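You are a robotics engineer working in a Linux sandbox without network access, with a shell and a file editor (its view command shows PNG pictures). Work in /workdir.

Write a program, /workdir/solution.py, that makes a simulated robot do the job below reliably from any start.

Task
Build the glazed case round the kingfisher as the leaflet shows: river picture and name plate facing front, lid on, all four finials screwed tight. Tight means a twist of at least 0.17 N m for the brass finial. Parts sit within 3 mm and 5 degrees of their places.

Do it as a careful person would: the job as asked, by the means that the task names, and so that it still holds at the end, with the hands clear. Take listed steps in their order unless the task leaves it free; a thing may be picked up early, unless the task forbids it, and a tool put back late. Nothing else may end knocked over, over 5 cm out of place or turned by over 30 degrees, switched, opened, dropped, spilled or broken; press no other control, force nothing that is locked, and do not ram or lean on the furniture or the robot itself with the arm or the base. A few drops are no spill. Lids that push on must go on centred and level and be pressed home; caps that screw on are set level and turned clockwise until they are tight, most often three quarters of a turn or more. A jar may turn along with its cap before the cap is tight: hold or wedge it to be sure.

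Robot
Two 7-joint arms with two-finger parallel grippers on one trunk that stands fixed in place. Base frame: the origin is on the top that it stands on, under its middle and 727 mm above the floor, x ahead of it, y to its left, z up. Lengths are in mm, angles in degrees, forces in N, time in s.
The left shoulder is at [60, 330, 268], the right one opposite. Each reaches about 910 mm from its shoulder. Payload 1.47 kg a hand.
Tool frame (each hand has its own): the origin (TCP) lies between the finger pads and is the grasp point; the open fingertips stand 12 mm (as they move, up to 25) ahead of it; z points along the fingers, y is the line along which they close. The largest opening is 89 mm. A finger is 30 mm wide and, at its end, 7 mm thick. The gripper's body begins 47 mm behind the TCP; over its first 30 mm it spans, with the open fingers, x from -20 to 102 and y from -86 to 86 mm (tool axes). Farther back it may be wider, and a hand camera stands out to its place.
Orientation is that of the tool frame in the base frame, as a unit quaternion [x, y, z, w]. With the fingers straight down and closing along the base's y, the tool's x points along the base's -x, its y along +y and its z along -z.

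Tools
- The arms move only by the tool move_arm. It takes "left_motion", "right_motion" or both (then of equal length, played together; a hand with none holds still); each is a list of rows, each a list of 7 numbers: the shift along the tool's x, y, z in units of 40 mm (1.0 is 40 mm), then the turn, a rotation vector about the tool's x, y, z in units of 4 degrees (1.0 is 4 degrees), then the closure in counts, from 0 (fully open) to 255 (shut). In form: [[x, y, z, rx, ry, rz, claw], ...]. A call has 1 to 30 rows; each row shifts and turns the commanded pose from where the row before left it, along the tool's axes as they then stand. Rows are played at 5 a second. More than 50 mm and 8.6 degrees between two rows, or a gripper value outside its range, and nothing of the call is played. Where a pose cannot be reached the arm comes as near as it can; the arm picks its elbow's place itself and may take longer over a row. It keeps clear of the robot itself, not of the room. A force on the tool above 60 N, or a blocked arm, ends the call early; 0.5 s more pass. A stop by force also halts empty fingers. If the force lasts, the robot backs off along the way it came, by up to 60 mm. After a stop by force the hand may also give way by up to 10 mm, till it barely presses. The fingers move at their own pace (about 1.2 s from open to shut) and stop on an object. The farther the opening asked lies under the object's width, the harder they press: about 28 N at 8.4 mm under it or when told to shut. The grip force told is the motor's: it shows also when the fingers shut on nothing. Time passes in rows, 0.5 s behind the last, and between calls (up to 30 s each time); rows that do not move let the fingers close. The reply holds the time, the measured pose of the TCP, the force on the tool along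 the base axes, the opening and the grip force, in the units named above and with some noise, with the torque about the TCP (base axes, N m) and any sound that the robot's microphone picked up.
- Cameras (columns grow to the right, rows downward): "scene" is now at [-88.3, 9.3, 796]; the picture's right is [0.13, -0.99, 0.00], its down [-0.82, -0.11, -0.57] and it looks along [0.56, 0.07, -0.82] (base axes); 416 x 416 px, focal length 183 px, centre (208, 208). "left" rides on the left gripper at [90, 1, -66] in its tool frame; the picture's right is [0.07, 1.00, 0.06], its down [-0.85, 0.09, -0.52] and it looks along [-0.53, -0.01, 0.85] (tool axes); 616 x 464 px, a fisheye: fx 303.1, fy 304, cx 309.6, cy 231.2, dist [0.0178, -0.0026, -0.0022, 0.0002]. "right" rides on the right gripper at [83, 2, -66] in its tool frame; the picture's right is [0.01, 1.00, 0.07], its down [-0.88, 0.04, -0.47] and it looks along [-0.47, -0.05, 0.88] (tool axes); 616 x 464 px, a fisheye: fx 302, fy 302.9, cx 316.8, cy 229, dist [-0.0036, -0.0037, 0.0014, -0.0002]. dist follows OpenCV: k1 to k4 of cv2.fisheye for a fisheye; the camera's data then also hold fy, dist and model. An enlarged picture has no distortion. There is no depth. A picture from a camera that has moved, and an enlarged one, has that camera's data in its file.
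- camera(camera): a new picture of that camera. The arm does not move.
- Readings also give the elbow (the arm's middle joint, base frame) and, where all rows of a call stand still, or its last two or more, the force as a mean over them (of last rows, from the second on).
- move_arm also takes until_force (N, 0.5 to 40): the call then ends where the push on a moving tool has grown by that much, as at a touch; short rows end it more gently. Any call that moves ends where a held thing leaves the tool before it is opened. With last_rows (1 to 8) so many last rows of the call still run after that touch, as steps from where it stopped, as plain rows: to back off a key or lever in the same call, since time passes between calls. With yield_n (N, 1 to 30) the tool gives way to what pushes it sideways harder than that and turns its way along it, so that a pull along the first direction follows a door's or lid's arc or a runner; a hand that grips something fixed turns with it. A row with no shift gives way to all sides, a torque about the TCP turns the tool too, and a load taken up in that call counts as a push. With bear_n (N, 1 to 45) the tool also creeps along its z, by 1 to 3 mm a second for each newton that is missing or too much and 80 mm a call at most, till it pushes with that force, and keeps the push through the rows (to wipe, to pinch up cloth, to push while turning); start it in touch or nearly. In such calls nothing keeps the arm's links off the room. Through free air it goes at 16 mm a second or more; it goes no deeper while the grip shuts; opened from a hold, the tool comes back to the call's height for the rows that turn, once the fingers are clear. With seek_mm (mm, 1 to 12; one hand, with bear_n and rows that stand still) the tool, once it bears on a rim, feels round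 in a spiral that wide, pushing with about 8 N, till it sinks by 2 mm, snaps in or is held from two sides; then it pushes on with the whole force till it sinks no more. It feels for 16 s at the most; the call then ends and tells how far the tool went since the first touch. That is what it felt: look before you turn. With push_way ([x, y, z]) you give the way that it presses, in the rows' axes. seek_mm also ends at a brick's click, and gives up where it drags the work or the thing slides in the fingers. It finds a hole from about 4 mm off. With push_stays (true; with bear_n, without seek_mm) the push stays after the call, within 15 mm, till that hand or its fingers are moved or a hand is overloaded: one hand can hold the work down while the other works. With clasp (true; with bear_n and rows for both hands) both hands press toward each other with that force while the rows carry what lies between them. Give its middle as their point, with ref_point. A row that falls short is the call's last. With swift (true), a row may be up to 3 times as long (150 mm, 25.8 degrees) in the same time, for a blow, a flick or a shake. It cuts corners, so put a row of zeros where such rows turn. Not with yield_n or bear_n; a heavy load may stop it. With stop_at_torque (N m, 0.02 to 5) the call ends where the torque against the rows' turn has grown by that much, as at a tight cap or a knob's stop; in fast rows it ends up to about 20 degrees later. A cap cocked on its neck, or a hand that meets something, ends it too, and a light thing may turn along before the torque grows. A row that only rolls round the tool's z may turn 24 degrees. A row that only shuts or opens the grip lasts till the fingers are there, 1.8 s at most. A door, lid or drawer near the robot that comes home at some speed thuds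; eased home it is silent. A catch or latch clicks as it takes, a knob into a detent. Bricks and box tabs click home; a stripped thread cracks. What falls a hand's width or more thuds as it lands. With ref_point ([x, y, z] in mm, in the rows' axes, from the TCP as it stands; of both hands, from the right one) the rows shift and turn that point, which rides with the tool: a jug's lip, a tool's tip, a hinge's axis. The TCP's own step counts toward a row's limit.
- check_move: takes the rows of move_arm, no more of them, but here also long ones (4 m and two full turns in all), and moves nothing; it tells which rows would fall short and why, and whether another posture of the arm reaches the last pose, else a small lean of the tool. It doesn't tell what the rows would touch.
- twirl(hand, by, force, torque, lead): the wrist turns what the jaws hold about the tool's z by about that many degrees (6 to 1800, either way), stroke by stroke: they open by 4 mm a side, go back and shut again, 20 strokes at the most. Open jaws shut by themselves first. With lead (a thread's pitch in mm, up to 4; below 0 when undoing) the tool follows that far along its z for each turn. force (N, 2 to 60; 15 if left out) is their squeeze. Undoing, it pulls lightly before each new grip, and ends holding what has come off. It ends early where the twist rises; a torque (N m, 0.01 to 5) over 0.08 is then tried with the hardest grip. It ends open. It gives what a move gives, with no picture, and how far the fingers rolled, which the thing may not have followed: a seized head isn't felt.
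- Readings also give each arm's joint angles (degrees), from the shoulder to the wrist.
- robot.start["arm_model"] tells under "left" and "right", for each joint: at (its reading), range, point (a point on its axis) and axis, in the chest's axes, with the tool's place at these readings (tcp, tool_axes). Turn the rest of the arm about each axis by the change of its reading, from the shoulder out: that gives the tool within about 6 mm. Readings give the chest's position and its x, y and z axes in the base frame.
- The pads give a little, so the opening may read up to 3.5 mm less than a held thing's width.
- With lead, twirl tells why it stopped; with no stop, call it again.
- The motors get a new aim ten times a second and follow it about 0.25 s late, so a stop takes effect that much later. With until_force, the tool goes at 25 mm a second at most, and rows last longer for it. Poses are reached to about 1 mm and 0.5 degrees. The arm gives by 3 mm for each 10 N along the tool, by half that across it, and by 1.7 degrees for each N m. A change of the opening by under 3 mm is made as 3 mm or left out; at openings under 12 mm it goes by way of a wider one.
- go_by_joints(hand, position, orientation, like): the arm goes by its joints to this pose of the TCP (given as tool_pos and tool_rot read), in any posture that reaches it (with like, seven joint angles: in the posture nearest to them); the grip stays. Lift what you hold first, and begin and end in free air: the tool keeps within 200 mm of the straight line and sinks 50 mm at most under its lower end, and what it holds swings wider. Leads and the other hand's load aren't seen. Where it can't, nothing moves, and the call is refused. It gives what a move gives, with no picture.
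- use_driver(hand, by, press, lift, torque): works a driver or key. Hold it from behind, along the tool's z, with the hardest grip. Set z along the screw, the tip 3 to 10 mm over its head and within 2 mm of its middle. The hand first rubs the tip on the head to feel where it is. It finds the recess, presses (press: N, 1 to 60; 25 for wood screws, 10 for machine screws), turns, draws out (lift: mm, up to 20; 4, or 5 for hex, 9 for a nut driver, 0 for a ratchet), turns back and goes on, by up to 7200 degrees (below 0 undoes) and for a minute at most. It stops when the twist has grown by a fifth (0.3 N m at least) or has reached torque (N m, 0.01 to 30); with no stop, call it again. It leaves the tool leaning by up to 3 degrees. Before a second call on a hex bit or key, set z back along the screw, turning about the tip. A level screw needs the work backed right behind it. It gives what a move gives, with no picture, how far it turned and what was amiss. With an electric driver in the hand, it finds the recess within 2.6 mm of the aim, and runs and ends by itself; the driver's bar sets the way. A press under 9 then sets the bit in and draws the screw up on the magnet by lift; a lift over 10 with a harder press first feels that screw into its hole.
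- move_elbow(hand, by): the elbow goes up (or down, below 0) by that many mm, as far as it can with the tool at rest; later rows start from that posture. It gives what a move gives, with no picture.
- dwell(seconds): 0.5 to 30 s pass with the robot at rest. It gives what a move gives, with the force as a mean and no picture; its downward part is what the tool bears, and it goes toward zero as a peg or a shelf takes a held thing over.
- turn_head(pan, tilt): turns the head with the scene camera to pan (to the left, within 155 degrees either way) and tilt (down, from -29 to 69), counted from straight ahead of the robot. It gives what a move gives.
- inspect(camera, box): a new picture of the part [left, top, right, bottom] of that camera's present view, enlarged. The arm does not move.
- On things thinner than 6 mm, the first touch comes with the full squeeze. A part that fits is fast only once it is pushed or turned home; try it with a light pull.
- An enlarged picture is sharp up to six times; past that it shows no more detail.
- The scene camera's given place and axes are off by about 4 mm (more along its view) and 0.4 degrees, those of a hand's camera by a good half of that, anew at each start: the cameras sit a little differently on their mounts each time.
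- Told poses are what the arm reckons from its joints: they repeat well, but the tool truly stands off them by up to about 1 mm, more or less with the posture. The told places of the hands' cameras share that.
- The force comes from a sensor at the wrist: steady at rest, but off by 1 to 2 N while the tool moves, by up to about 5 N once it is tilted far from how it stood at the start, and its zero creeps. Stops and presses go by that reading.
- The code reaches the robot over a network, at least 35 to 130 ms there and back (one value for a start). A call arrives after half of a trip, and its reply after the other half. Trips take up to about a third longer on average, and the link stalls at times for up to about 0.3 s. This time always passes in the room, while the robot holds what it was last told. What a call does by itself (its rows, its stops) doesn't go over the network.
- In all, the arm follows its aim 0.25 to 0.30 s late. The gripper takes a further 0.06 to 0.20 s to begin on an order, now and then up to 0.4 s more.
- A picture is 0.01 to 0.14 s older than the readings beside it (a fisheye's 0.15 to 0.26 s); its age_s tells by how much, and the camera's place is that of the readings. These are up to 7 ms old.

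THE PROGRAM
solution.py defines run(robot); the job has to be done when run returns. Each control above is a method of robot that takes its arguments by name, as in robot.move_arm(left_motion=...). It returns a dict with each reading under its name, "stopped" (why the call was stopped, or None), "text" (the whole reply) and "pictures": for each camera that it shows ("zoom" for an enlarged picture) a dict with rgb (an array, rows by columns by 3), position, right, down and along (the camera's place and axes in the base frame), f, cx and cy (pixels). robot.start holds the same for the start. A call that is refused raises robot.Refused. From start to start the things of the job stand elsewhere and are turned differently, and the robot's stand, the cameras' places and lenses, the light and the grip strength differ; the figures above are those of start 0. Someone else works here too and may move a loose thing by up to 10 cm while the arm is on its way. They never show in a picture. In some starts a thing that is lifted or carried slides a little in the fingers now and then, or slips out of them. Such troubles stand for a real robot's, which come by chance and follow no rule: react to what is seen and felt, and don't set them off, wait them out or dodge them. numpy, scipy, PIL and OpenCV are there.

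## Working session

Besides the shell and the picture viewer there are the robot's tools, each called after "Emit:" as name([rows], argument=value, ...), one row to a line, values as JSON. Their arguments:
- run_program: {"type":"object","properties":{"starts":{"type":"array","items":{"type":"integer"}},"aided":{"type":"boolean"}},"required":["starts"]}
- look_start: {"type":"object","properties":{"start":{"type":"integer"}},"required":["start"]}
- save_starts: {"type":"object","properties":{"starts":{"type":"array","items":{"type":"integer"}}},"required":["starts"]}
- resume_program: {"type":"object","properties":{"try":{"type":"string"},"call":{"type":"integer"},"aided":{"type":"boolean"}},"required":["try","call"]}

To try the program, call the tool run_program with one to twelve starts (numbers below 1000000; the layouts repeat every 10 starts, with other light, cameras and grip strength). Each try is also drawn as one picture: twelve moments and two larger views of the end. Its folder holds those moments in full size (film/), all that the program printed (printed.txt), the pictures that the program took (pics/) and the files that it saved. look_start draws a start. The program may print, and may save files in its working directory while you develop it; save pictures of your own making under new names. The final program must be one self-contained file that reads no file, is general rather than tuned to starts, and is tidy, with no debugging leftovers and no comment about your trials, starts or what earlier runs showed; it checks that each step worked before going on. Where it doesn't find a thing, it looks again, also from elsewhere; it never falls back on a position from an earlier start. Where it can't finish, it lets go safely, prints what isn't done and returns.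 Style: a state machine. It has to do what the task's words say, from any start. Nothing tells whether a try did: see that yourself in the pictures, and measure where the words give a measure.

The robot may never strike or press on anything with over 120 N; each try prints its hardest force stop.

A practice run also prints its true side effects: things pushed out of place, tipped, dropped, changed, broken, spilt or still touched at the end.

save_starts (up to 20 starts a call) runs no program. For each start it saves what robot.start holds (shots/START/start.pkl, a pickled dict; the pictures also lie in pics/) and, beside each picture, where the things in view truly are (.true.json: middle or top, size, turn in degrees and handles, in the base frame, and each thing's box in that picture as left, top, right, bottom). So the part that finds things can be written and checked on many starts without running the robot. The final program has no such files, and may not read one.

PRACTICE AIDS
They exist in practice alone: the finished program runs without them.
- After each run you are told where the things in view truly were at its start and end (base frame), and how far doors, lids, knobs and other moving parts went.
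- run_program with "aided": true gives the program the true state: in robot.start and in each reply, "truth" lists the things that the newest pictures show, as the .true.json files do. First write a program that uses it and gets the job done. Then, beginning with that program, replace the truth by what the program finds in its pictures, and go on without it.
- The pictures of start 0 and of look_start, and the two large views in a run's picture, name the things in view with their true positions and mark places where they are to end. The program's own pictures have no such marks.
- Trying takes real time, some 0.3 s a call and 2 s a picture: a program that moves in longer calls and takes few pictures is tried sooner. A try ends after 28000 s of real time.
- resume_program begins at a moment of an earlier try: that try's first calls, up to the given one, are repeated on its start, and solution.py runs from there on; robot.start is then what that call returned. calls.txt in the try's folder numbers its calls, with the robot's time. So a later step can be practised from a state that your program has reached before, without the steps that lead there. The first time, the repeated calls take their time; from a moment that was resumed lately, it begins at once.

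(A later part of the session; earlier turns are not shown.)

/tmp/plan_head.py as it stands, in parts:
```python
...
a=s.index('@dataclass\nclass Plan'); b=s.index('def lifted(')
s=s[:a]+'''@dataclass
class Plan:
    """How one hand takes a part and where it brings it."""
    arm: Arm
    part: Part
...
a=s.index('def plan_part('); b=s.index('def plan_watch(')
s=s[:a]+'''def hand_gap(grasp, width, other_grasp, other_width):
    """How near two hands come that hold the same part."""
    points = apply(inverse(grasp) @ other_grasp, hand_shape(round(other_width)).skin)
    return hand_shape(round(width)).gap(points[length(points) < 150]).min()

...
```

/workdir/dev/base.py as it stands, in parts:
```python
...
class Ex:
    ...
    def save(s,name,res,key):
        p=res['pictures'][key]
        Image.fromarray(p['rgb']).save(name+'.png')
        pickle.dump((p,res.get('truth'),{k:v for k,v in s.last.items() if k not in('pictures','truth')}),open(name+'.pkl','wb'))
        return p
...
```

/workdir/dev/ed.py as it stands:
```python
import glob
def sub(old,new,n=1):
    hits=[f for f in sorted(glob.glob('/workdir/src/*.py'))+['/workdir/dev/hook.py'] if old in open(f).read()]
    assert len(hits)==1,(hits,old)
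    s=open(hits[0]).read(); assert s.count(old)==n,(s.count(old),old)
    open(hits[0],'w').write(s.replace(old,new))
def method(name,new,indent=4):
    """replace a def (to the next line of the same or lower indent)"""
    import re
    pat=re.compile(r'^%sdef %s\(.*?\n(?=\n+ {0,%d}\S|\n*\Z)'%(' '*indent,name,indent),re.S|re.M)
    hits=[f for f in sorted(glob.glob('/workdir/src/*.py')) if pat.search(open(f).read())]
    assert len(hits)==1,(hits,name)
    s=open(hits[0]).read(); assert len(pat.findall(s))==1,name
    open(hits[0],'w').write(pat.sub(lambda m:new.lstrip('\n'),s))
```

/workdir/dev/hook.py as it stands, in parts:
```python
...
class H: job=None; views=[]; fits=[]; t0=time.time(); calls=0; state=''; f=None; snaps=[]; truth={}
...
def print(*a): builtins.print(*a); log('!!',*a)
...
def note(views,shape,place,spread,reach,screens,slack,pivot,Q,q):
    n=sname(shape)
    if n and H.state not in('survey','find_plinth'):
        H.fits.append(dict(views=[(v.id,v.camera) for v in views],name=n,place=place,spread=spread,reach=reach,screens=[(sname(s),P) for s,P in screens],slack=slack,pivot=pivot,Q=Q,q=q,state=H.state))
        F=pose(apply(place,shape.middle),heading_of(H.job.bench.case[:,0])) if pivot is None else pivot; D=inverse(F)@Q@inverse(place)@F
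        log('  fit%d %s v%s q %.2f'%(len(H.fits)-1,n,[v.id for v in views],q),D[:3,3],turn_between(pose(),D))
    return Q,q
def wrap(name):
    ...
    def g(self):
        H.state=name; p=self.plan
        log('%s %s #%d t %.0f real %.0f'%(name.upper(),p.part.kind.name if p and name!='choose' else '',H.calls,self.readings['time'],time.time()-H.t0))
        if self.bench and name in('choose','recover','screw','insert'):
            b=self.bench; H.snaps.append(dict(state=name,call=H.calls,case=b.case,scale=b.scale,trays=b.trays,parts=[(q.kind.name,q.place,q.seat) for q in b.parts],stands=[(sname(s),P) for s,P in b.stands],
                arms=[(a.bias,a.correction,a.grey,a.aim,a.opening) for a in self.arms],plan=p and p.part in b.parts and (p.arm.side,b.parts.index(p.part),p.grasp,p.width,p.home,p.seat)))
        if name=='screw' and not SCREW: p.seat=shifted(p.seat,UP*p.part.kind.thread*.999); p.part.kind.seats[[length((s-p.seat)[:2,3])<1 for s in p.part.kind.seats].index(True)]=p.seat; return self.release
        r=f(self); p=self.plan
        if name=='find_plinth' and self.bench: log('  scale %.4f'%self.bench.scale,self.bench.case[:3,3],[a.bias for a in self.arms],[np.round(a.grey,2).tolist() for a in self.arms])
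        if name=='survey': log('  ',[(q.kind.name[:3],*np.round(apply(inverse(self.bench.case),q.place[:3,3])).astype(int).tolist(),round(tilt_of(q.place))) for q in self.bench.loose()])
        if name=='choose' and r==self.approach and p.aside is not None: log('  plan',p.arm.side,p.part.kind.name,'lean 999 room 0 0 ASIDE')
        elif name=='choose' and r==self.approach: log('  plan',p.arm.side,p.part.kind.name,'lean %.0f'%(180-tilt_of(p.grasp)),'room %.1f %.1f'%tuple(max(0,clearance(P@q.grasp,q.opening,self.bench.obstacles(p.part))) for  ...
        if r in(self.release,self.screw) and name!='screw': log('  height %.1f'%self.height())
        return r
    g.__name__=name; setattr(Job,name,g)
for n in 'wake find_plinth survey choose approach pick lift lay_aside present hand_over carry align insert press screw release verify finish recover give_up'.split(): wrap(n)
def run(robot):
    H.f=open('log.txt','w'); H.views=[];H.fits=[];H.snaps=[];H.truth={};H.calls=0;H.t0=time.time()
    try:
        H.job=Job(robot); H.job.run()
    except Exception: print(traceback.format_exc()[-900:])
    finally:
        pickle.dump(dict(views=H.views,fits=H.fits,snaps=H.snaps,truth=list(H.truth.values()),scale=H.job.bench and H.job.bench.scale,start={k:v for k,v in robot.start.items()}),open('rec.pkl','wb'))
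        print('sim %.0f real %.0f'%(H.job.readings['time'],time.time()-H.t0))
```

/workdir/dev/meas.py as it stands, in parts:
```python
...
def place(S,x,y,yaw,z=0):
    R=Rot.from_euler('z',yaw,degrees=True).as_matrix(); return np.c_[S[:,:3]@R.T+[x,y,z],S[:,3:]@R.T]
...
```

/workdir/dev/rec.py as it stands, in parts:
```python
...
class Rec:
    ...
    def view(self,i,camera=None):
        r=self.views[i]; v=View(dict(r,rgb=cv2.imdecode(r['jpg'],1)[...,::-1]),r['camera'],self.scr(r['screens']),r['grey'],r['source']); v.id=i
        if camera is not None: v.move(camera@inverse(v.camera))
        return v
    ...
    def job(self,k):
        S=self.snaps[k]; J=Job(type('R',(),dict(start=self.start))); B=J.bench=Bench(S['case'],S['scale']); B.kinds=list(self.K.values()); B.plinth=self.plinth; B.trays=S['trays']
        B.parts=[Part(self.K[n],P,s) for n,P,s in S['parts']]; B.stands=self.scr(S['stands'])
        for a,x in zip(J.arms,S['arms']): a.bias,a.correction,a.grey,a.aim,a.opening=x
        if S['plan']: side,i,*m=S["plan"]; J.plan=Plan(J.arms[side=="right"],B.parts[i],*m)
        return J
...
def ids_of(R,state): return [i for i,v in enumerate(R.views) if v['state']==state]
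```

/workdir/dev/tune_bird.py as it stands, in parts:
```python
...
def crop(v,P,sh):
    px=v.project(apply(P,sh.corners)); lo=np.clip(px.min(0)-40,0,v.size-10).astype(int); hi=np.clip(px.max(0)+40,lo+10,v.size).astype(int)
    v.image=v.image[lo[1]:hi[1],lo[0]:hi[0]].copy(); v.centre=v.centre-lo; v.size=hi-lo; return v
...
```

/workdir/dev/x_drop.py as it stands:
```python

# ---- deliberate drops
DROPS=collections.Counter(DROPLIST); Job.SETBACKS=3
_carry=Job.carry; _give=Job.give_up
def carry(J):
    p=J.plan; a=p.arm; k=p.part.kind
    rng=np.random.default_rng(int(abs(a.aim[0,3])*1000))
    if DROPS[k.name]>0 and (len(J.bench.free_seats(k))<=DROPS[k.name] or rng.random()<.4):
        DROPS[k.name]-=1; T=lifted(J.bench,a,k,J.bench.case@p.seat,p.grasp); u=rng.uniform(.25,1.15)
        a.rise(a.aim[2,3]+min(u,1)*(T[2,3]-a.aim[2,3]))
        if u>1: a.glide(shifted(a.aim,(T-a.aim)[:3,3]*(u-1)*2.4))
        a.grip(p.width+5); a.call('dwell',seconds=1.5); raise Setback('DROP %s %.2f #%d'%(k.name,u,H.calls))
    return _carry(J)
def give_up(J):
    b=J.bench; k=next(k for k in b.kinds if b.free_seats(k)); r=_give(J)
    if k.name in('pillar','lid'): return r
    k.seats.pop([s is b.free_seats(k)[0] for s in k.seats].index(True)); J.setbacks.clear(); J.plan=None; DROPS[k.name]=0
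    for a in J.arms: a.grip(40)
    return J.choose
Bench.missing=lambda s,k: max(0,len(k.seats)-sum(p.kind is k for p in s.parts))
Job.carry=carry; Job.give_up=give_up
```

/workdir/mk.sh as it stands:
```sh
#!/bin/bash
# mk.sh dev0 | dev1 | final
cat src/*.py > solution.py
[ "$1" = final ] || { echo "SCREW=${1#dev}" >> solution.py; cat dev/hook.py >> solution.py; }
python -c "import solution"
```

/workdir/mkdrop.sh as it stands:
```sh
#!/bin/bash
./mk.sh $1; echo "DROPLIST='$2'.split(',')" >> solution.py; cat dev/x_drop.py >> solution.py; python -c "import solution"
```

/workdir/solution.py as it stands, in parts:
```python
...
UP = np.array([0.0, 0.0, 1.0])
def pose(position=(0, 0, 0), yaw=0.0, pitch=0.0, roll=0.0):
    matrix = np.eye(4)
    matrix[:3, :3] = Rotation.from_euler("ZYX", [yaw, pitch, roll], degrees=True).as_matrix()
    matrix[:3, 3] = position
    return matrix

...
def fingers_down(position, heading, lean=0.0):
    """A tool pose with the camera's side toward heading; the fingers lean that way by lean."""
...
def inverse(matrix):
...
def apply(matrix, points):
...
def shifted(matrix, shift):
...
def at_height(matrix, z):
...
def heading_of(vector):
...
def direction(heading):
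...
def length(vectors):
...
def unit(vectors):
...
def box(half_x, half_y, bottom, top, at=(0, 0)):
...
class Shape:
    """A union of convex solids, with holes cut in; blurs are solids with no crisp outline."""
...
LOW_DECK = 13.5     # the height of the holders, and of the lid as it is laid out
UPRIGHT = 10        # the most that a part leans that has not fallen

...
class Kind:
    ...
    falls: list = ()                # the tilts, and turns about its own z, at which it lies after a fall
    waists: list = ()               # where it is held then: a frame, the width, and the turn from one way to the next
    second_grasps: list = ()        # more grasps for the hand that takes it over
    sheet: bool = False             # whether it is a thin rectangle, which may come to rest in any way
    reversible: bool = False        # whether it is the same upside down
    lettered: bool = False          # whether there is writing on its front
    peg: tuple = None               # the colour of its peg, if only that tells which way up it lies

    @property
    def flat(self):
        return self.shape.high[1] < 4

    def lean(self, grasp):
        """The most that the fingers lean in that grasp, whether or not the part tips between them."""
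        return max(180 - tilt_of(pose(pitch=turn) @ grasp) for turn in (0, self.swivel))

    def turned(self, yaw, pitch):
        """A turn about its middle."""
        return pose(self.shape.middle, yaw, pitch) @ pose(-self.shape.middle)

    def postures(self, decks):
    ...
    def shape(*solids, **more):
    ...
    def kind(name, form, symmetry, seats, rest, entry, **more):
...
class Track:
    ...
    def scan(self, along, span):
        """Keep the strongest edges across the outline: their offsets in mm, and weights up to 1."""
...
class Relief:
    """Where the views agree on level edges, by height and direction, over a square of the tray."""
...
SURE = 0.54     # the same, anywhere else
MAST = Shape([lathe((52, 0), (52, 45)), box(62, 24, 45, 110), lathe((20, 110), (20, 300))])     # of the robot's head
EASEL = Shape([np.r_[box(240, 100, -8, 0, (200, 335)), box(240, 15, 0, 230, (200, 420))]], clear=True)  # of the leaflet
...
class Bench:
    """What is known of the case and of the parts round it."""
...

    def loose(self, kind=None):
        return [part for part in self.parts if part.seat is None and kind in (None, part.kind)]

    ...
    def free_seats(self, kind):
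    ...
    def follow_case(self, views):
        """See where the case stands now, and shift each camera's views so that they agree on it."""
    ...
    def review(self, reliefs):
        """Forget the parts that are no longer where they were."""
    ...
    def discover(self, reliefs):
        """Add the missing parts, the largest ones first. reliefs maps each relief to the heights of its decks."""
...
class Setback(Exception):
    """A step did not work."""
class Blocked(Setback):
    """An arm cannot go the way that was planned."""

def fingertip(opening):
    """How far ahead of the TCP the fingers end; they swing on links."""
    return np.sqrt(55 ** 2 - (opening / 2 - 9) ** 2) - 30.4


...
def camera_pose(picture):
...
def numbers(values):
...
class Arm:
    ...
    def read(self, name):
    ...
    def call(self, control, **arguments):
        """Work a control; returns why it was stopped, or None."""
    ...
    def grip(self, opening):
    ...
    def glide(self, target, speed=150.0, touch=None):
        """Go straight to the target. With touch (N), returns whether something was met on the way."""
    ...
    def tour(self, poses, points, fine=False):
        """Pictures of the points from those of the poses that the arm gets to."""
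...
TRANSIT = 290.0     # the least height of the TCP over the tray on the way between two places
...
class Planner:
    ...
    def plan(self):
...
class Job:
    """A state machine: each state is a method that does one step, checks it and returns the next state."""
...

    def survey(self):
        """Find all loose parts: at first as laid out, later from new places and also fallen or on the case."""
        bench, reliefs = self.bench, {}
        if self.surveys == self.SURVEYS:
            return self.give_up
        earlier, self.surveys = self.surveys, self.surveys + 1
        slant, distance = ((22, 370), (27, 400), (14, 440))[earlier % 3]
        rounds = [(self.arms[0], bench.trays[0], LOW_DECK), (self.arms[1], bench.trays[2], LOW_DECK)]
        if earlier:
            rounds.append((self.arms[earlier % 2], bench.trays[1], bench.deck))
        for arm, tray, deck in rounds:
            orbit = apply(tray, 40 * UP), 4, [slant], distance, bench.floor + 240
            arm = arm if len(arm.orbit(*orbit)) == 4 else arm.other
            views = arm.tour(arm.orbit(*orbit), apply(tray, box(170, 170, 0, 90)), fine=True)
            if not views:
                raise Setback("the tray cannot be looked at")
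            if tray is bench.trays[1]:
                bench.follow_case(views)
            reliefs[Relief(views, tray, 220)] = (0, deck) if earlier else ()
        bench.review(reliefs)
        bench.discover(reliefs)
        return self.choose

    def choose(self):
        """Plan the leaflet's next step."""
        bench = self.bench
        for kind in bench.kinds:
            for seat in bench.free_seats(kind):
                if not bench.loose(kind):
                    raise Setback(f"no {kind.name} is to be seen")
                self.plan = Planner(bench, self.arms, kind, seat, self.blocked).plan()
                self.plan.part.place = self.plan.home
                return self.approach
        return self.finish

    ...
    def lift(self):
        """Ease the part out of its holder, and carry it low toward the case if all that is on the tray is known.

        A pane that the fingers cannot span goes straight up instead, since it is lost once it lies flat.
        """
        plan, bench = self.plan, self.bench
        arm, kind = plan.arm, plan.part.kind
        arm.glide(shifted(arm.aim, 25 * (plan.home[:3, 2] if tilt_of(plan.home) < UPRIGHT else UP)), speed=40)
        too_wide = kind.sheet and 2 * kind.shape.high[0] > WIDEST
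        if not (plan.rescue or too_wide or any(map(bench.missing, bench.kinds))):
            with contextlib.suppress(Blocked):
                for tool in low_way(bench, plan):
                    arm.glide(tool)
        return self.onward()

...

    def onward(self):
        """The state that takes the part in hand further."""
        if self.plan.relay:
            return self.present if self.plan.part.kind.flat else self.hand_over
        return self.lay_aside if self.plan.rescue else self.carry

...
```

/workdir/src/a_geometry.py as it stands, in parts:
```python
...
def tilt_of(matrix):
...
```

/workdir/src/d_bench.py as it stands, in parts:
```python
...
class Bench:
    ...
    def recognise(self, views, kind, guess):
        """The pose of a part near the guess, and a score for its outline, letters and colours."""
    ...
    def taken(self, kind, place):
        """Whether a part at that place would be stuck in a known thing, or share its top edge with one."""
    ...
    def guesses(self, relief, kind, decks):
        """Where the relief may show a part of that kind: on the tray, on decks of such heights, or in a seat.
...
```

View /workdir/pics/m.png

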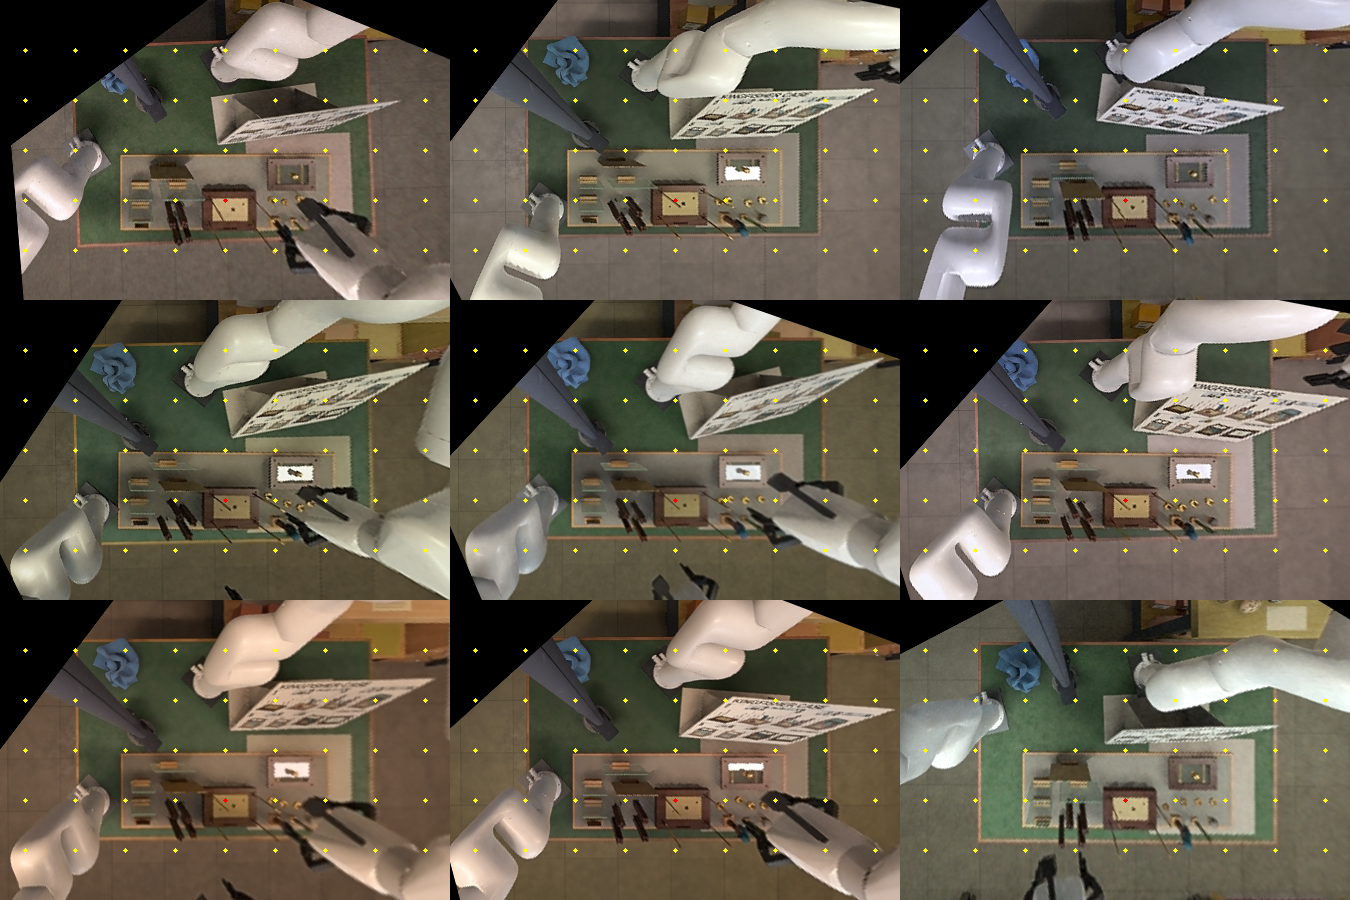

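```bash
cd /workdir && python - <<'E'
exec(open('dev/ed.py').read())
method('survey','''
    def survey(self):
        """Find all loose parts: at first as laid out, later from new places and also fallen or on the case."""
        bench, reliefs = self.bench, {}
        if self.surveys == self.SURVEYS:
            return self.give_up
        earlier, self.surveys = self.surveys, self.surveys + 1
        for arm, tray in zip(self.arms, bench.trays[::2]):
            reliefs[self.scan(arm, tray, 4)] = (0, LOW_DECK) if earlier else ()
        if earlier:
            relief = self.scan(self.arms[earlier % 2], bench.trays[1], 4)
            bench.follow_case(relief.views)
            reliefs[relief] = 0, bench.deck
        bench.review(reliefs)
        bench.discover(reliefs)
        return self.search if isinstance(self.trouble, Lost) else self.choose

    def search(self):
        """Look for parts that have rolled off the tray, behind it and at its ends."""
        bench = self.bench
        for x, y in OUTSKIRTS:
            if not bench.complete:
                spot = bench.case @ pose((x, y, 0))
                arm = min(self.arms, key=lambda arm: abs(length(spot[:3, 3] - arm.chain.shoulder) - 550))
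                with contextlib.suppress(Blocked):
                    bench.discover({self.scan(arm, spot, 6): (MAT,)})
        return self.choose
''')
sub('''    def onward(self):
''','''    def scan(self, arm, spot, count):
        """The relief round a spot, from so many fine pictures by that arm, or by the other if it cannot."""
        slant, distance = ((14, 440), (22, 370), (27, 400))[self.surveys % 3]
        orbit = apply(spot, 40 * UP), count, [slant], distance, self.bench.floor + TRANSIT
        arm = arm if len(arm.orbit(*orbit)) == count else arm.other
        views = arm.tour(arm.orbit(*orbit), apply(spot, box(170, 170, 0, 90)), fine=True)
        if len(views) < 2:
            raise Blocked("the hands cannot look at the table")
        return Relief(views, spot, 220)

    def onward(self):
''')
sub('raise Setback(f"no {kind.name} is to be seen")','raise Lost(f"no {kind.name} is to be seen")')
sub('''def fingertip(opening):''','''class Lost(Setback):
    """A part is nowhere to be seen."""


def fingertip(opening):''')
sub('''    def loose(self, kind=None):''','''    @property
    def complete(self):
        return not any(map(self.missing, self.kinds))

    def loose(self, kind=None):''')
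sub('if not (plan.rescue or too_wide or any(map(bench.missing, bench.kinds))):','if bench.complete and not (plan.rescue or too_wide):')
sub('''UPRIGHT = 10 ''','''MAT = -7.0          # the height of the table round the tray
UPRIGHT = 10 ''')
sub('''MAST = Shape(''','''OUTSKIRTS = [(-130, 290), (480, 100), (-430, 100)]      # of the tray, in the case's frame
MAST = Shape(''')
sub("'wake find_plinth survey choose","'wake find_plinth survey search choose")
sub("not in('survey','find_plinth')","not in('survey','search','find_plinth')")
sub("if name=='survey': log","if name in('survey','search'): log")
E
./mk.sh dev1; cat >> solution.py <<'E'
_ch=Job.choose
def choose(self):
    if not self.bench.free_seats(self.bench.kinds[3]): return self.finish
    return _ch(self)
Job.choose=choose
E
grep -n "^28[5-9]" runs/029_start112/calls.txt
```

```text
285:285 342.3 s move_arm
286:286 343.5 s move_arm
287:287 344.3 s move_arm
288:288 346.8 s go_by_joints
289:289 351.1 s go_by_joints
```

Emit:
resume_program(try="029_start112", call=287, aided=true)

```text
start 112: the program crashed; ended at 345 s after 0 calls; force stops 0; side effects: halcyon bird is still touched; picture: runs/033_start112/film.png
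truly, at the start (base frame, mm): case plinth middle [535.0, -4.0, 88.0], turned 54.0 degrees; grooved pillar middle [451.0, -179.0, 64.0], turned -118.0 degrees; grooved pillar middle [418.0, -217.0, 64.0], turned 58.0 degrees; grooved pillar middle [422.0, -136.0, 64.0], turned 148.0 degrees; grooved pillar middle [386.0, -184.0, 64.0], turned 119.0 degrees; painted backdrop middle [343.0, -106.0, 66.0], turned 54.0 degrees; narrow pane middle [257.0, -222.0, 66.0], turned 54.0 degrees; narrow pane middle [317.0, -266.0, 66.0], turned 54.0 degrees; wide pane middle [264.0, -94.0, 66.0], turned 54.0 degrees; kingfisher middle [684.0, 100.0, 63.0], turned 54.0 degrees; reed tuft middle [736.0, 171.0, 53.0], turned 17.0 degrees; river pebble middle [775.0, 224.0, 20.0], turned 2.0 degrees; kingfisher name plate middle [385.0, -311.0, 19.0], turned -126.0 degrees; case lid middle [581.0, 275.0, 24.0], turned 54.0 degrees; brass finial middle [628.0, 126.0, 14.0], turned -109.0 degrees; brass finial middle [659.0, 172.0, 14.0], turned -97.0 degrees
truly, at the end (base frame, mm): case plinth middle [535.0, -4.0, 88.0], turned 54.0 degrees; grooved pillar middle [451.0, -179.0, 64.0], turned -118.0 degrees; grooved pillar middle [418.0, -217.0, 64.0], turned 58.0 degrees; grooved pillar middle [422.0, -136.0, 64.0], turned 148.0 degrees; grooved pillar middle [386.0, -184.0, 64.0], turned 119.0 degrees; painted backdrop middle [343.0, -106.0, 66.0], turned 54.0 degrees; narrow pane middle [257.0, -222.0, 66.0], turned 54.0 degrees; narrow pane middle [317.0, -266.0, 66.0], turned 54.0 degrees; wide pane middle [264.0, -94.0, 66.0], turned 54.0 degrees; kingfisher middle [443.0, 66.0, 310.0], turned 53.0 degrees; reed tuft middle [543.0, 53.0, 75.0], turned 119.0 degrees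; river pebble middle [515.0, -38.0, 42.0], turned -158.0 degrees; kingfisher name plate middle [586.0, -42.0, 42.0], turned 53.0 degrees; case lid middle [581.0, 275.0, 24.0], turned 54.0 degrees; brass finial middle [628.0, 126.0, 14.0], turned -109.0 degrees; brass finial middle [659.0, 172.0, 14.0], turned -97.0 degrees
Traceback (most recent call last):
  File "solution.py", line 2056, in run
    H.job=Job(robot); H.job.run()
          ~~~^^^^^^^
  File "solution.py", line 1516, in __init__
    self.arms = [Arm(robot, side, self.readings) for side in ("left", "right")]
                 ~~~^^^^^^^^^^^^^^^^^^^^^^^^^^^^
  File "solution.py", line 1025, in __init__
    picture = readings["pictures"][side]
              ~~~~~~~~~~~~~~~~~~~~^^^^^^
KeyError: 'left'

Traceback (most recent call last):
  File "solution.py", line 2059, in run
    pickle.dump(dict(views=H.views,fits=H.fits,snaps=H.snaps,truth=list(H.truth.values()),scale=H.job.bench and H.job.bench.scale,start={k:v for k,v in robot.start.items()}),open('rec.pkl','wb'))
                                                                                                ^^^^^^^^^^^
AttributeError: 'NoneType' object has no attribute 'bench'
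```

```bash
cd /workdir && python -c "
from PIL import Image
im=Image.open('runs/033_start112/film.png'); print(im.size); im.crop((0,im.size[1]-400,1280,im.size[1])).save('pics/m.png')"; grep -n "resume\|pictures" dev/*.py mkdrop.sh | head
```

```text
(1280, 1000)
dev/arm.py:29:        p=dict(s.e.r.start['pictures'][s.h]); C,M=s.e.campose(s.h); p.update(position=C,right=M[:,0],down=M[:,1],along=M[:,2]); zoomat(s.e,s.h,p,X,half,name)
dev/base.py:13:            if h in robot.start.get('pictures',{}):
dev/base.py:14:                p=robot.start['pictures'][h]; P,R=s.pose(h)
dev/base.py:37:        p=res['pictures'][key]
dev/base.py:39:        pickle.dump((p,res.get('truth'),{k:v for k,v in s.last.items() if k not in('pictures','truth')}),open(name+'.pkl','wb'))
dev/e4.py:14:        r=robot.camera(camera='left'); p=r['pictures']['left']; print('#',p['position'],list(p['along']),r['text'])
dev/e4.py:20:            P,Rc=e.pose(h); p=dict(robot.start['pictures'][h]); C,M=e.campose(h); p.update(position=C,right=M[:,0],down=M[:,1],along=M[:,2])
dev/e7.py:11:        rec.append(dict(tag=tag,side=a and a.side,pic=rd['pictures']['zoom'],tools={b.side:(b.tool,b.width) for b in(L,R)},truth=rd.get('truth')))
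dev/e7.py:14:    sc=robot.start['pictures']['scene']; v=View(sc,camera_pose(sc)); u=v.project(np.array([480,40,0.])); L.call('inspect',camera='scene',box=[int(c) for c in np.r_[u-70,u+70]]); keep(None,'scene')
```

View /workdir/pics/m.png

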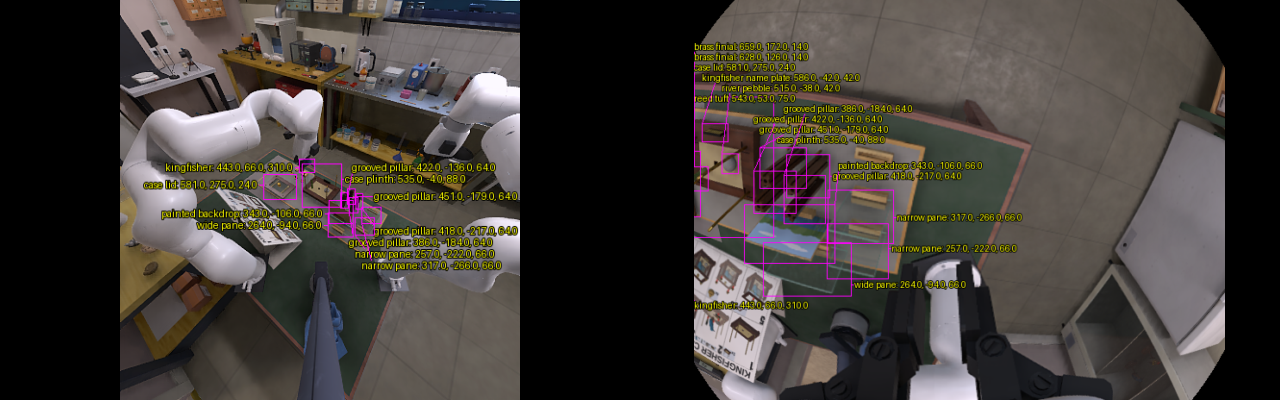

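```bash
cd /workdir && ./mk.sh final; cat >> solution.py <<'E'
def run(robot):
    import pickle
    np.set_printoptions(precision=1,suppress=True)
    r=robot.start; print(r['text'][:1500]); print(list(r), list(r['pictures']))
    r=robot.dwell(seconds=1); print(r['left_tool_pos'],r['left_ft_force'],r['left_width'],r['left_finger_force'])
    P=np.array(r['left_tool_pos']); out=[]
    def shot(cam,half,fish):
        q=robot.camera(camera=cam); p=q['pictures'][cam]
        l=apply(inverse(camera_pose(p)),P)
        px=np.array([p['cx'],p['cy']])+p['f']*(unit(l[:2])*np.arctan2(length(l[:2]),l[2]) if fish else l[:2]/l[2])
        px=np.clip(px,half,np.array(p['rgb'].shape[1::-1])-half)
        z=robot.inspect(camera=cam,box=[int(x) for x in np.r_[px-half,px+half]]); out.append((z['pictures']['zoom'],None))
        T=q['truth']; print([t for t in (T['things'] if isinstance(T,dict) else T) if t['name']=='kingfisher'])
    shot('scene',30,0); shot('left',170,1)
    for h in (-60,-120):
        d=direction(h)*330+UP*60; eye=P+d
        tool=fingers_down((0,0,0),heading_of(d),28-np.degrees(np.arccos(d[2]/length(d))))
        tool=shifted(tool,eye-apply(tool,(83,2,-66)))
        try:
            r=robot.go_by_joints(hand='right',position=numbers(tool[:3,3]),orientation=numbers(Rotation.from_matrix(tool[:3,:3]).as_quat())); print(r['right_tool_pos'],r['stopped'])
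            robot.dwell(seconds=.6); shot('right',90,1)
        except Exception as e: print(e)
    pickle.dump(out,open('shoulder.pkl','wb'))
E
```

```text
(no output)
```

Emit:
resume_program(try="029_start112", call=287, aided=true)

```text
start 112: the program ran to its end; ended at 354 s after 13 calls; force stops 0; side effects: halcyon bird is still touched; picture: runs/034_start112/film.png
truly, at the start (base frame, mm): case plinth middle [535.0, -4.0, 88.0], turned 54.0 degrees; grooved pillar middle [451.0, -179.0, 64.0], turned -118.0 degrees; grooved pillar middle [418.0, -217.0, 64.0], turned 58.0 degrees; grooved pillar middle [422.0, -136.0, 64.0], turned 148.0 degrees; grooved pillar middle [386.0, -184.0, 64.0], turned 119.0 degrees; painted backdrop middle [343.0, -106.0, 66.0], turned 54.0 degrees; narrow pane middle [257.0, -222.0, 66.0], turned 54.0 degrees; narrow pane middle [317.0, -266.0, 66.0], turned 54.0 degrees; wide pane middle [264.0, -94.0, 66.0], turned 54.0 degrees; kingfisher middle [684.0, 100.0, 63.0], turned 54.0 degrees; reed tuft middle [736.0, 171.0, 53.0], turned 17.0 degrees; river pebble middle [775.0, 224.0, 20.0], turned 2.0 degrees; kingfisher name plate middle [385.0, -311.0, 19.0], turned -126.0 degrees; case lid middle [581.0, 275.0, 24.0], turned 54.0 degrees; brass finial middle [628.0, 126.0, 14.0], turned -109.0 degrees; brass finial middle [659.0, 172.0, 14.0], turned -97.0 degrees
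truly, at the end (base frame, mm): case plinth middle [535.0, -4.0, 88.0], turned 54.0 degrees; grooved pillar middle [451.0, -179.0, 64.0], turned -118.0 degrees; grooved pillar middle [418.0, -217.0, 64.0], turned 58.0 degrees; grooved pillar middle [422.0, -136.0, 64.0], turned 148.0 degrees; grooved pillar middle [386.0, -184.0, 64.0], turned 119.0 degrees; painted backdrop middle [343.0, -106.0, 66.0], turned 54.0 degrees; narrow pane middle [257.0, -222.0, 66.0], turned 54.0 degrees; narrow pane middle [317.0, -266.0, 66.0], turned 54.0 degrees; wide pane middle [264.0, -94.0, 66.0], turned 54.0 degrees; kingfisher middle [443.0, 66.0, 310.0], turned 53.0 degrees; reed tuft middle [543.0, 53.0, 75.0], turned 119.0 degrees; river pebble middle [515.0, -38.0, 42.0], turned -158.0 degrees; kingfisher name plate middle [586.0, -42.0, 42.0], turned 53.0 degrees; case lid middle [581.0, 275.0, 24.0], turned 54.0 degrees; brass finial middle [628.0, 126.0, 14.0], turned -109.0 degrees; brass finial middle [659.0, 172.0, 14.0], turned -97.0 degrees
time: 344.6
left_tool_pos: [448.5, 73.2, 339.8]
left_tool_rot: [0.887, 0.449, 0.094, -0.051]
left_ft_force: [0.1, -0.4, -0.1]
left_moment: [0.05, 0.01, 0.02]
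left_width: 30.5
left_finger_force: 27.8
left_joint angles: [31.8, -2.2, 7.7, 101.7, -12.1, 81.8, 95.0]
left_elbow: [90.9, 303.0, 563.0]
right_tool_pos: [389.2, -439.9, 378.0]
right_tool_rot: [0.987, -0.159, 0.002, 0.0]
right_ft_force: [-0.4, 0.0, -0.1]
right_moment: [-0.01, -0.06, 0.0]
right_width: 16.8
right_finger_force: 0.1
right_joint angles: [-17.5, -24.6, -0.8, 116.1, -0.2, 88.2, 0.1]
right_elbow: [-11.1, -308.0, 556.0]
left joints allow a turn about the tool's z of: [270.0, -80.0]
chest position: [-0.0, 0.0, 268.2]
chest axes: [[1.0, 0.0, 0.0], [0.0, 1.0, 0.0], [0.0, 0.0, 1.0]]
head pan, tilt: [-0.1, 55.0]
hardest press of base, trunk or arm so far: 62 N
stops so far: 4
['stopped', 'text', 'time', 'left_tool_pos', 'left_tool_rot', 'left_ft_force', 'left_moment', 'left_width', 'left_finger_force', 'left_joint angles', 'left_elbow', 'right_tool_pos', 'right_tool_rot', 'right_ft_force', 'right_moment', 'right_width', 'right_finger_force', 'right_joint angles', 'right_elbow', "left joints allow a turn about the tool's z of", 'chest position', 'chest axes', 'head pan, tilt', 'hardest press of base, trunk or arm so far', 'stops so far', 'truth', 'pictures', 'arm_model'] []
[448.5, 73.2, 339.6] [0.1, -0.5, -0.2] 30.5 28.0
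[{'name': 'kingfisher', 'centre': [443.0, 66.0, 310.0], 'size': [74.0, 31.0, 116.0], 'yaw': 53.0, 'tilt': 24, 'foot_top_z': [241.0, 378.0]}]
[{'name': 'kingfisher', 'centre': [443.0, 66.0, 310.0], 'size': [74.0, 31.0, 116.0], 'yaw': 53.0, 'tilt': 24, 'foot_top_z': [241.0, 378.0]}]
[563.3, -121.4, 423.8] None
[{'name': 'kingfisher', 'centre': [443.0, 66.0, 310.0], 'size': [74.0, 31.0, 116.0], 'yaw': 53.0, 'tilt': 24, 'foot_top_z': [241.0, 378.0]}]
[336.6, -124.3, 423.1] None
[{'name': 'kingfisher', 'centre': [443.0, 66.0, 310.0], 'size': [74.0, 31.0, 116.0], 'yaw': 53.0, 'tilt': 24, 'foot_top_z': [241.0, 378.0]}]
```

```bash
cd /workdir && ./mk.sh dev1; cat >> solution.py <<'E'
_ch=Job.choose
def choose(self):
    if not self.bench.free_seats(self.bench.kinds[3]): return self.finish
    return _ch(self)
Job.choose=choose
_run=run
def run(robot):
    S=robot.start; S['pictures']={h:robot.camera(camera=h)['pictures'][h] for h in('left','right')}
    H.f=open('log0.txt','w'); J=H.job=Job(robot); a=J.arms[0]; a.opening=0
    T=a.aim.copy(); T[:3,3]=(275,60,300); a.glide(T); a.glide(at_height(T,100)); a.grip(60); a.call('dwell',seconds=1); a.glide(T)
    S.update({k:v for k,v in J.readings.items() if k!='pictures'}); a.call('dwell',seconds=1)
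    S['pictures']={h:robot.camera(camera=h)['pictures'][h] for h in('left','right')}
    _run(robot); print(H.job.readings['hardest press of base, trunk or arm so far'])
E
```

```text
(no output)
```

Emit:
resume_program(try="029_start112", call=287, aided=true)

```text
start 112: the program ran to its end; ended at 1340 s after 1201 calls; force stops 0; side effects: none; picture: runs/035_start112/film.png
truly, at the start (base frame, mm): case plinth middle [535.0, -4.0, 88.0], turned 54.0 degrees; grooved pillar middle [451.0, -179.0, 64.0], turned -118.0 degrees; grooved pillar middle [418.0, -217.0, 64.0], turned 58.0 degrees; grooved pillar middle [422.0, -136.0, 64.0], turned 148.0 degrees; grooved pillar middle [386.0, -184.0, 64.0], turned 119.0 degrees; painted backdrop middle [343.0, -106.0, 66.0], turned 54.0 degrees; narrow pane middle [257.0, -222.0, 66.0], turned 54.0 degrees; narrow pane middle [317.0, -266.0, 66.0], turned 54.0 degrees; wide pane middle [264.0, -94.0, 66.0], turned 54.0 degrees; kingfisher middle [684.0, 100.0, 63.0], turned 54.0 degrees; reed tuft middle [736.0, 171.0, 53.0], turned 17.0 degrees; river pebble middle [775.0, 224.0, 20.0], turned 2.0 degrees; kingfisher name plate middle [385.0, -311.0, 19.0], turned -126.0 degrees; case lid middle [581.0, 275.0, 24.0], turned 54.0 degrees; brass finial middle [628.0, 126.0, 14.0], turned -109.0 degrees; brass finial middle [659.0, 172.0, 14.0], turned -97.0 degrees
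truly, at the end (base frame, mm): case plinth middle [535.0, -4.0, 88.0], turned 54.0 degrees; grooved pillar middle [451.0, -179.0, 64.0], turned -118.0 degrees; grooved pillar middle [418.0, -217.0, 64.0], turned 57.0 degrees; grooved pillar middle [422.0, -136.0, 64.0], turned 148.0 degrees; grooved pillar middle [386.0, -184.0, 64.0], turned 119.0 degrees; painted backdrop middle [341.0, -105.0, 66.0], turned 54.0 degrees; narrow pane middle [256.0, -221.0, 66.0], turned 54.0 degrees; narrow pane middle [316.0, -265.0, 66.0], turned 54.0 degrees; wide pane middle [264.0, -94.0, 66.0], turned 54.0 degrees; kingfisher middle [260.0, 52.0, 3.0], turned -23.0 degrees; reed tuft middle [543.0, 53.0, 75.0], turned 119.0 degrees; river pebble middle [515.0, -38.0, 42.0], turned -158.0 degrees; kingfisher name plate middle [586.0, -42.0, 42.0], turned 53.0 degrees; case lid middle [581.0, 275.0, 24.0], turned 54.0 degrees; brass finial middle [628.0, 126.0, 14.0], turned -109.0 degrees; brass finial middle [659.0, 172.0, 14.0], turned -97.0 degrees
choose: no name plate is to be seen
pick: the fingers missed the name plate
pick: the fingers missed the name plate
pick: the fingers missed the name plate
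pick: the fingers missed the name plate
pick: the fingers missed the name plate
pick: the fingers missed the name plate
Not done: name plate x 1, kingfisher x 1, pillar x 4, backdrop x 1, wide pane x 1, narrow pane x 2, lid x 1, finial x 4
sim 1340 real 1669
62 N
```

```bash
cd /workdir && grep -v "#[0-9]* [lr] move" runs/035_start112/log.txt | sed -E "s/\('(lid|bac|wid|nar|pil|fin)'[^)]*\),? ?//g" | cut -c1-200 | head -60
```

```text
WAKE  #0 t 354 real 0
FIND_PLINTH  #2 t 360 real 3
  scale 0.9335 [529.6  -0.3   1.9] [array([-0.2,  0.2,  0.3]), array([ 0.2, -0.2, -0.3])] [[0.02, 0.01], [0.02, 0.02]]
SURVEY  #50 t 423 real 69
   []
CHOOSE  #148 t 480 real 180
!! choose: no name plate is to be seen
RECOVER  #148 t 480 real 180
WAKE  #148 t 480 real 180
SURVEY  #148 t 480 real 180
   [('nam', -329, -58, 1, 74)]
SEARCH  #295 t 572 real 405
   [('nam', -329, -58, 1, 74), ('kin', -71, 243, 3, 88)]
CHOOSE  #368 t 634 real 501
  plan right name plate lean 65 room 2.8 6.8 [  0.  -72.   27.3] RELAY
APPROACH name plate #368 t 634 real 504
  fit0 name plate v[40] q 0.91 [ 0.4  3.4 -0. ] [1.  0.  0.1]
  fit1 name plate v[41] q 0.90 [0.1 0.4 0. ] [-0.   0.2  0.3]
PICK name plate #376 t 666 real 530
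!! pick: the fingers missed the name plate
RECOVER name plate #380 t 672 real 543
WAKE  #381 t 673 real 544
SURVEY  #383 t 679 real 549
   [('kin', -71, 244, 2, 87), ('nam', -329, -79, 9, 92)]
CHOOSE  #530 t 751 real 726
  plan right name plate lean 110 room 3.3 9.0 [  0.  -72.   27.3] RELAY
APPROACH name plate #530 t 751 real 729
  fit2 name plate v[54] q 0.76 [ 0.   2.9 -0. ] [-2.1  0.1  0.1]
  fit3 name plate v[55] q 0.62 [ 0.2 -2.1  0.1] [0.4 0.2 0.1]
PICK name plate #537 t 797 real 764
!! pick: the fingers missed the name plate
RECOVER name plate #540 t 804 real 780
WAKE  #541 t 805 real 782
SURVEY  #543 t 809 real 785
   [('kin', -71, 243, 3, 88), ('nam', -329, -82, -1, 63)]
CHOOSE  #690 t 885 real 956
  plan right name plate lean 81 room 1.0 6.8 [  0.  -72.   27.3] RELAY
APPROACH name plate #690 t 885 real 958
  fit4 name plate v[68] q 0.62 [-1.3 -2.6  0.1] [0.2 0.1 0.3]
  fit5 name plate v[69] q 0.56 [-0.7 -3.6  0. ] [0.5 0.5 0.2]
PICK name plate #697 t 930 real 993
!! pick: the fingers missed the name plate
RECOVER name plate #702 t 937 real 1009
WAKE  #703 t 938 real 1010
SURVEY  #705 t 942 real 1013
   [('kin', -71, 244, 3, 88), ('nam', -329, -80, 8, 102)]
CHOOSE  #852 t 1018 real 1178
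  plan right name plate lean 138 room 5.0 9.0 [ -0.  -72.   27.3] RELAY
APPROACH name plate #852 t 1018 real 1180
  fit6 name plate v[82] q 0.83 [-0.4  0.4  0. ] [ 1.5 -0.  -0.2]
  fit7 name plate v[83] q 0.88 [  2.9 -11.1   0.4] [ 0.8 -0.2 -0.1]
PICK name plate #859 t 1063 real 1214
!! pick: the fingers missed the name plate
RECOVER name plate #865 t 1071 real 1227
WAKE  #866 t 1072 real 1229
SURVEY  #868 t 1076 real 1232
   [('kin', -71, 243, 3, 87), ('nam', -329, -80, 10, 92)]
CHOOSE  #1015 t 1148 real 1390
  plan right name plate lean 128 room 4.9 6.8 [ -0.  -72.   27.3] RELAY
APPROACH name plate #1015 t 1148 real 1393
```

```bash
cd /workdir && cat > dev/plate_test.py <<'E'
exec(open('dev/rec.py').read())
R=Rec('035_start112'); R0=Rec('029_start112'); st=[P for n,P in R0.snaps[0]['stands'] if n=='stand name plate'][0]
ids=ids_of(R,'survey')[8:]
J=R.job(2); B=J.bench; kind=B.kinds[0]; B.parts=[p for p in B.parts if p.kind is not kind]
B.stands=[(s,P) for s,P in B.stands if s is not kind.stand]+[(kind.stand,st)]
for g in map(int,sys.argv[1:]):
    I=ids[12*g:12*g+12]; out=[]
    for t,i in zip((0,2,1),(I[:4],I[4:8],I[8:])):
        rel=Relief([R.view(k) for k in i],B.trays[t],220)
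        for guess in B.guesses(rel,kind,(0,B.deck if t==1 else LOW_DECK)):
            P,s=B.recognise(rel.views,kind,guess)
            if s>.4 and not B.taken(kind,P): out.append((round(s,2),*apply(inverse(B.case),P[:3,3]).round().astype(int).tolist(),round(tilt_of(P))))
    print(g,[tuple(map(float,o)) for o in sorted(out)[::-1][:5]],flush=True)
E
(timeout 560 python dev/plate_test.py 0 1 2 & timeout 560 python dev/plate_test.py 3 4 5; wait)
```

```text
3 [(0.72, 1.0, -73.0, 27.0, 3.0), (0.7, 1.0, -71.0, 27.0, 1.0), (0.55, -336.0, -78.0, 21.0, 137.0), (0.54, 311.0, -82.0, 30.0, 151.0), (0.54, -341.0, -95.0, -2.0, 83.0)]
0 [(0.76, 0.0, -72.0, 27.0, 0.0), (0.59, -334.0, -78.0, 22.0, 137.0), (0.57, -328.0, -55.0, 15.0, 93.0), (0.55, -344.0, -95.0, -2.0, 83.0), (0.54, 1.0, -86.0, 32.0, 34.0)]
4 [(0.79, 0.0, -71.0, 55.0, 179.0), (0.74, 0.0, -80.0, 29.0, 19.0), (0.58, -328.0, -75.0, 24.0, 149.0), (0.57, -333.0, 10.0, 39.0, 156.0), (0.56, -331.0, 10.0, 36.0, 151.0)]
1 [(0.79, 1.0, -73.0, 27.0, 2.0), (0.6, 1.0, -85.0, 31.0, 29.0), (0.6, -204.0, 82.0, 28.0, 98.0), (0.59, -327.0, -75.0, 25.0, 149.0), (0.58, -333.0, 82.0, 39.0, 147.0)]
5 [(0.77, 1.0, -72.0, 27.0, 1.0), (0.74, 1.0, -72.0, 27.0, 1.0), (0.58, -333.0, 10.0, 32.0, 147.0), (0.55, -328.0, -71.0, 26.0, 159.0), (0.53, -332.0, 81.0, 40.0, 144.0)]
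2 [(0.79, 0.0, -71.0, 54.0, 179.0), (0.75, 1.0, -71.0, 54.0, 160.0), (0.56, -333.0, 10.0, 32.0, 147.0), (0.54, -328.0, -61.0, 11.0, 55.0), (0.54, -332.0, 11.0, 38.0, 152.0)]
```

```bash
cd /workdir && python - <<'E'
exec(open('dev/rec.py').read())
R0=Rec('029_start112')
S=[(n[6:],P.round(4).tolist()) for n,P in R0.snaps[0]['stands'] if n in('stand name plate','stand pebble','stand reed tuft','stand kingfisher')]
open('solution.py','a').write('''
_bi=Bench.__init__
def bi(self,*a):
    _bi(self,*a); K={k.name:k for k in self.kinds}
    self.stands+=[(K[n].stand,np.array(P)) for n,P in %r]
Bench.__init__=bi
'''%S)
E
```

```text
(no output)
```

Emit:
resume_program(try="029_start112", call=287, aided=true)

```text
start 112: the program ran to its end; ended at 722 s after 437 calls; force stops 0; side effects: none; picture: runs/036_start112/film.png
truly, at the start (base frame, mm): case plinth middle [535.0, -4.0, 88.0], turned 54.0 degrees; grooved pillar middle [451.0, -179.0, 64.0], turned -118.0 degrees; grooved pillar middle [418.0, -217.0, 64.0], turned 58.0 degrees; grooved pillar middle [422.0, -136.0, 64.0], turned 148.0 degrees; grooved pillar middle [386.0, -184.0, 64.0], turned 119.0 degrees; painted backdrop middle [343.0, -106.0, 66.0], turned 54.0 degrees; narrow pane middle [257.0, -222.0, 66.0], turned 54.0 degrees; narrow pane middle [317.0, -266.0, 66.0], turned 54.0 degrees; wide pane middle [264.0, -94.0, 66.0], turned 54.0 degrees; kingfisher middle [684.0, 100.0, 63.0], turned 54.0 degrees; reed tuft middle [736.0, 171.0, 53.0], turned 17.0 degrees; river pebble middle [775.0, 224.0, 20.0], turned 2.0 degrees; kingfisher name plate middle [385.0, -311.0, 19.0], turned -126.0 degrees; case lid middle [581.0, 275.0, 24.0], turned 54.0 degrees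; brass finial middle [628.0, 126.0, 14.0], turned -109.0 degrees; brass finial middle [659.0, 172.0, 14.0], turned -97.0 degrees
truly, at the end (base frame, mm): case plinth middle [535.0, -4.0, 88.0], turned 54.0 degrees; grooved pillar middle [451.0, -179.0, 64.0], turned -118.0 degrees; grooved pillar middle [418.0, -217.0, 64.0], turned 58.0 degrees; grooved pillar middle [422.0, -136.0, 64.0], turned 148.0 degrees; grooved pillar middle [386.0, -184.0, 64.0], turned 119.0 degrees; painted backdrop middle [343.0, -106.0, 66.0], turned 54.0 degrees; narrow pane middle [256.0, -222.0, 66.0], turned 54.0 degrees; narrow pane middle [316.0, -266.0, 66.0], turned 54.0 degrees; wide pane middle [264.0, -94.0, 66.0], turned 54.0 degrees; kingfisher middle [528.0, -2.0, 82.0], turned 55.0 degrees; reed tuft middle [543.0, 53.0, 75.0], turned 119.0 degrees; river pebble middle [515.0, -38.0, 42.0], turned -158.0 degrees; kingfisher name plate middle [586.0, -42.0, 42.0], turned 53.0 degrees; case lid middle [581.0, 275.0, 24.0], turned 54.0 degrees; brass finial middle [628.0, 126.0, 14.0], turned -109.0 degrees; brass finial middle [659.0, 172.0, 14.0], turned -97.0 degrees
choose: no name plate is to be seen
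The case is built and all four finials are tight.
sim 722 real 579
62 N
```

```bash
cd /workdir && python - <<'E'
exec(open('dev/ed.py').read())
sub("""print('sim %.0f real %.0f'%(H.job.readings['time'],time.time()-H.t0))""","""print('sim %.0f real %.0f'%(H.job.readings['time'],time.time()-H.t0),'press',H.job.readings.get('hardest press of base, trunk or arm so far'))""")
E
./mk.sh dev1; cat >> solution.py <<'E'
_ch=Job.choose
def choose(self):
    B=self.bench
    if not B.free_seats(B.kinds[2]):
        n=len(B.parts)
        for k in B.kinds: k.seats=k.seats+[pose((0,0,500))]
        self.search()
        print('phantoms',[(q.kind.name,*np.round(apply(inverse(B.case),q.place[:3,3])).astype(int).tolist(),round(tilt_of(q.place))) for q in B.parts[n:]])
        return self.finish
    return _ch(self)
Job.choose=choose
E
```

```text
(no output)
```

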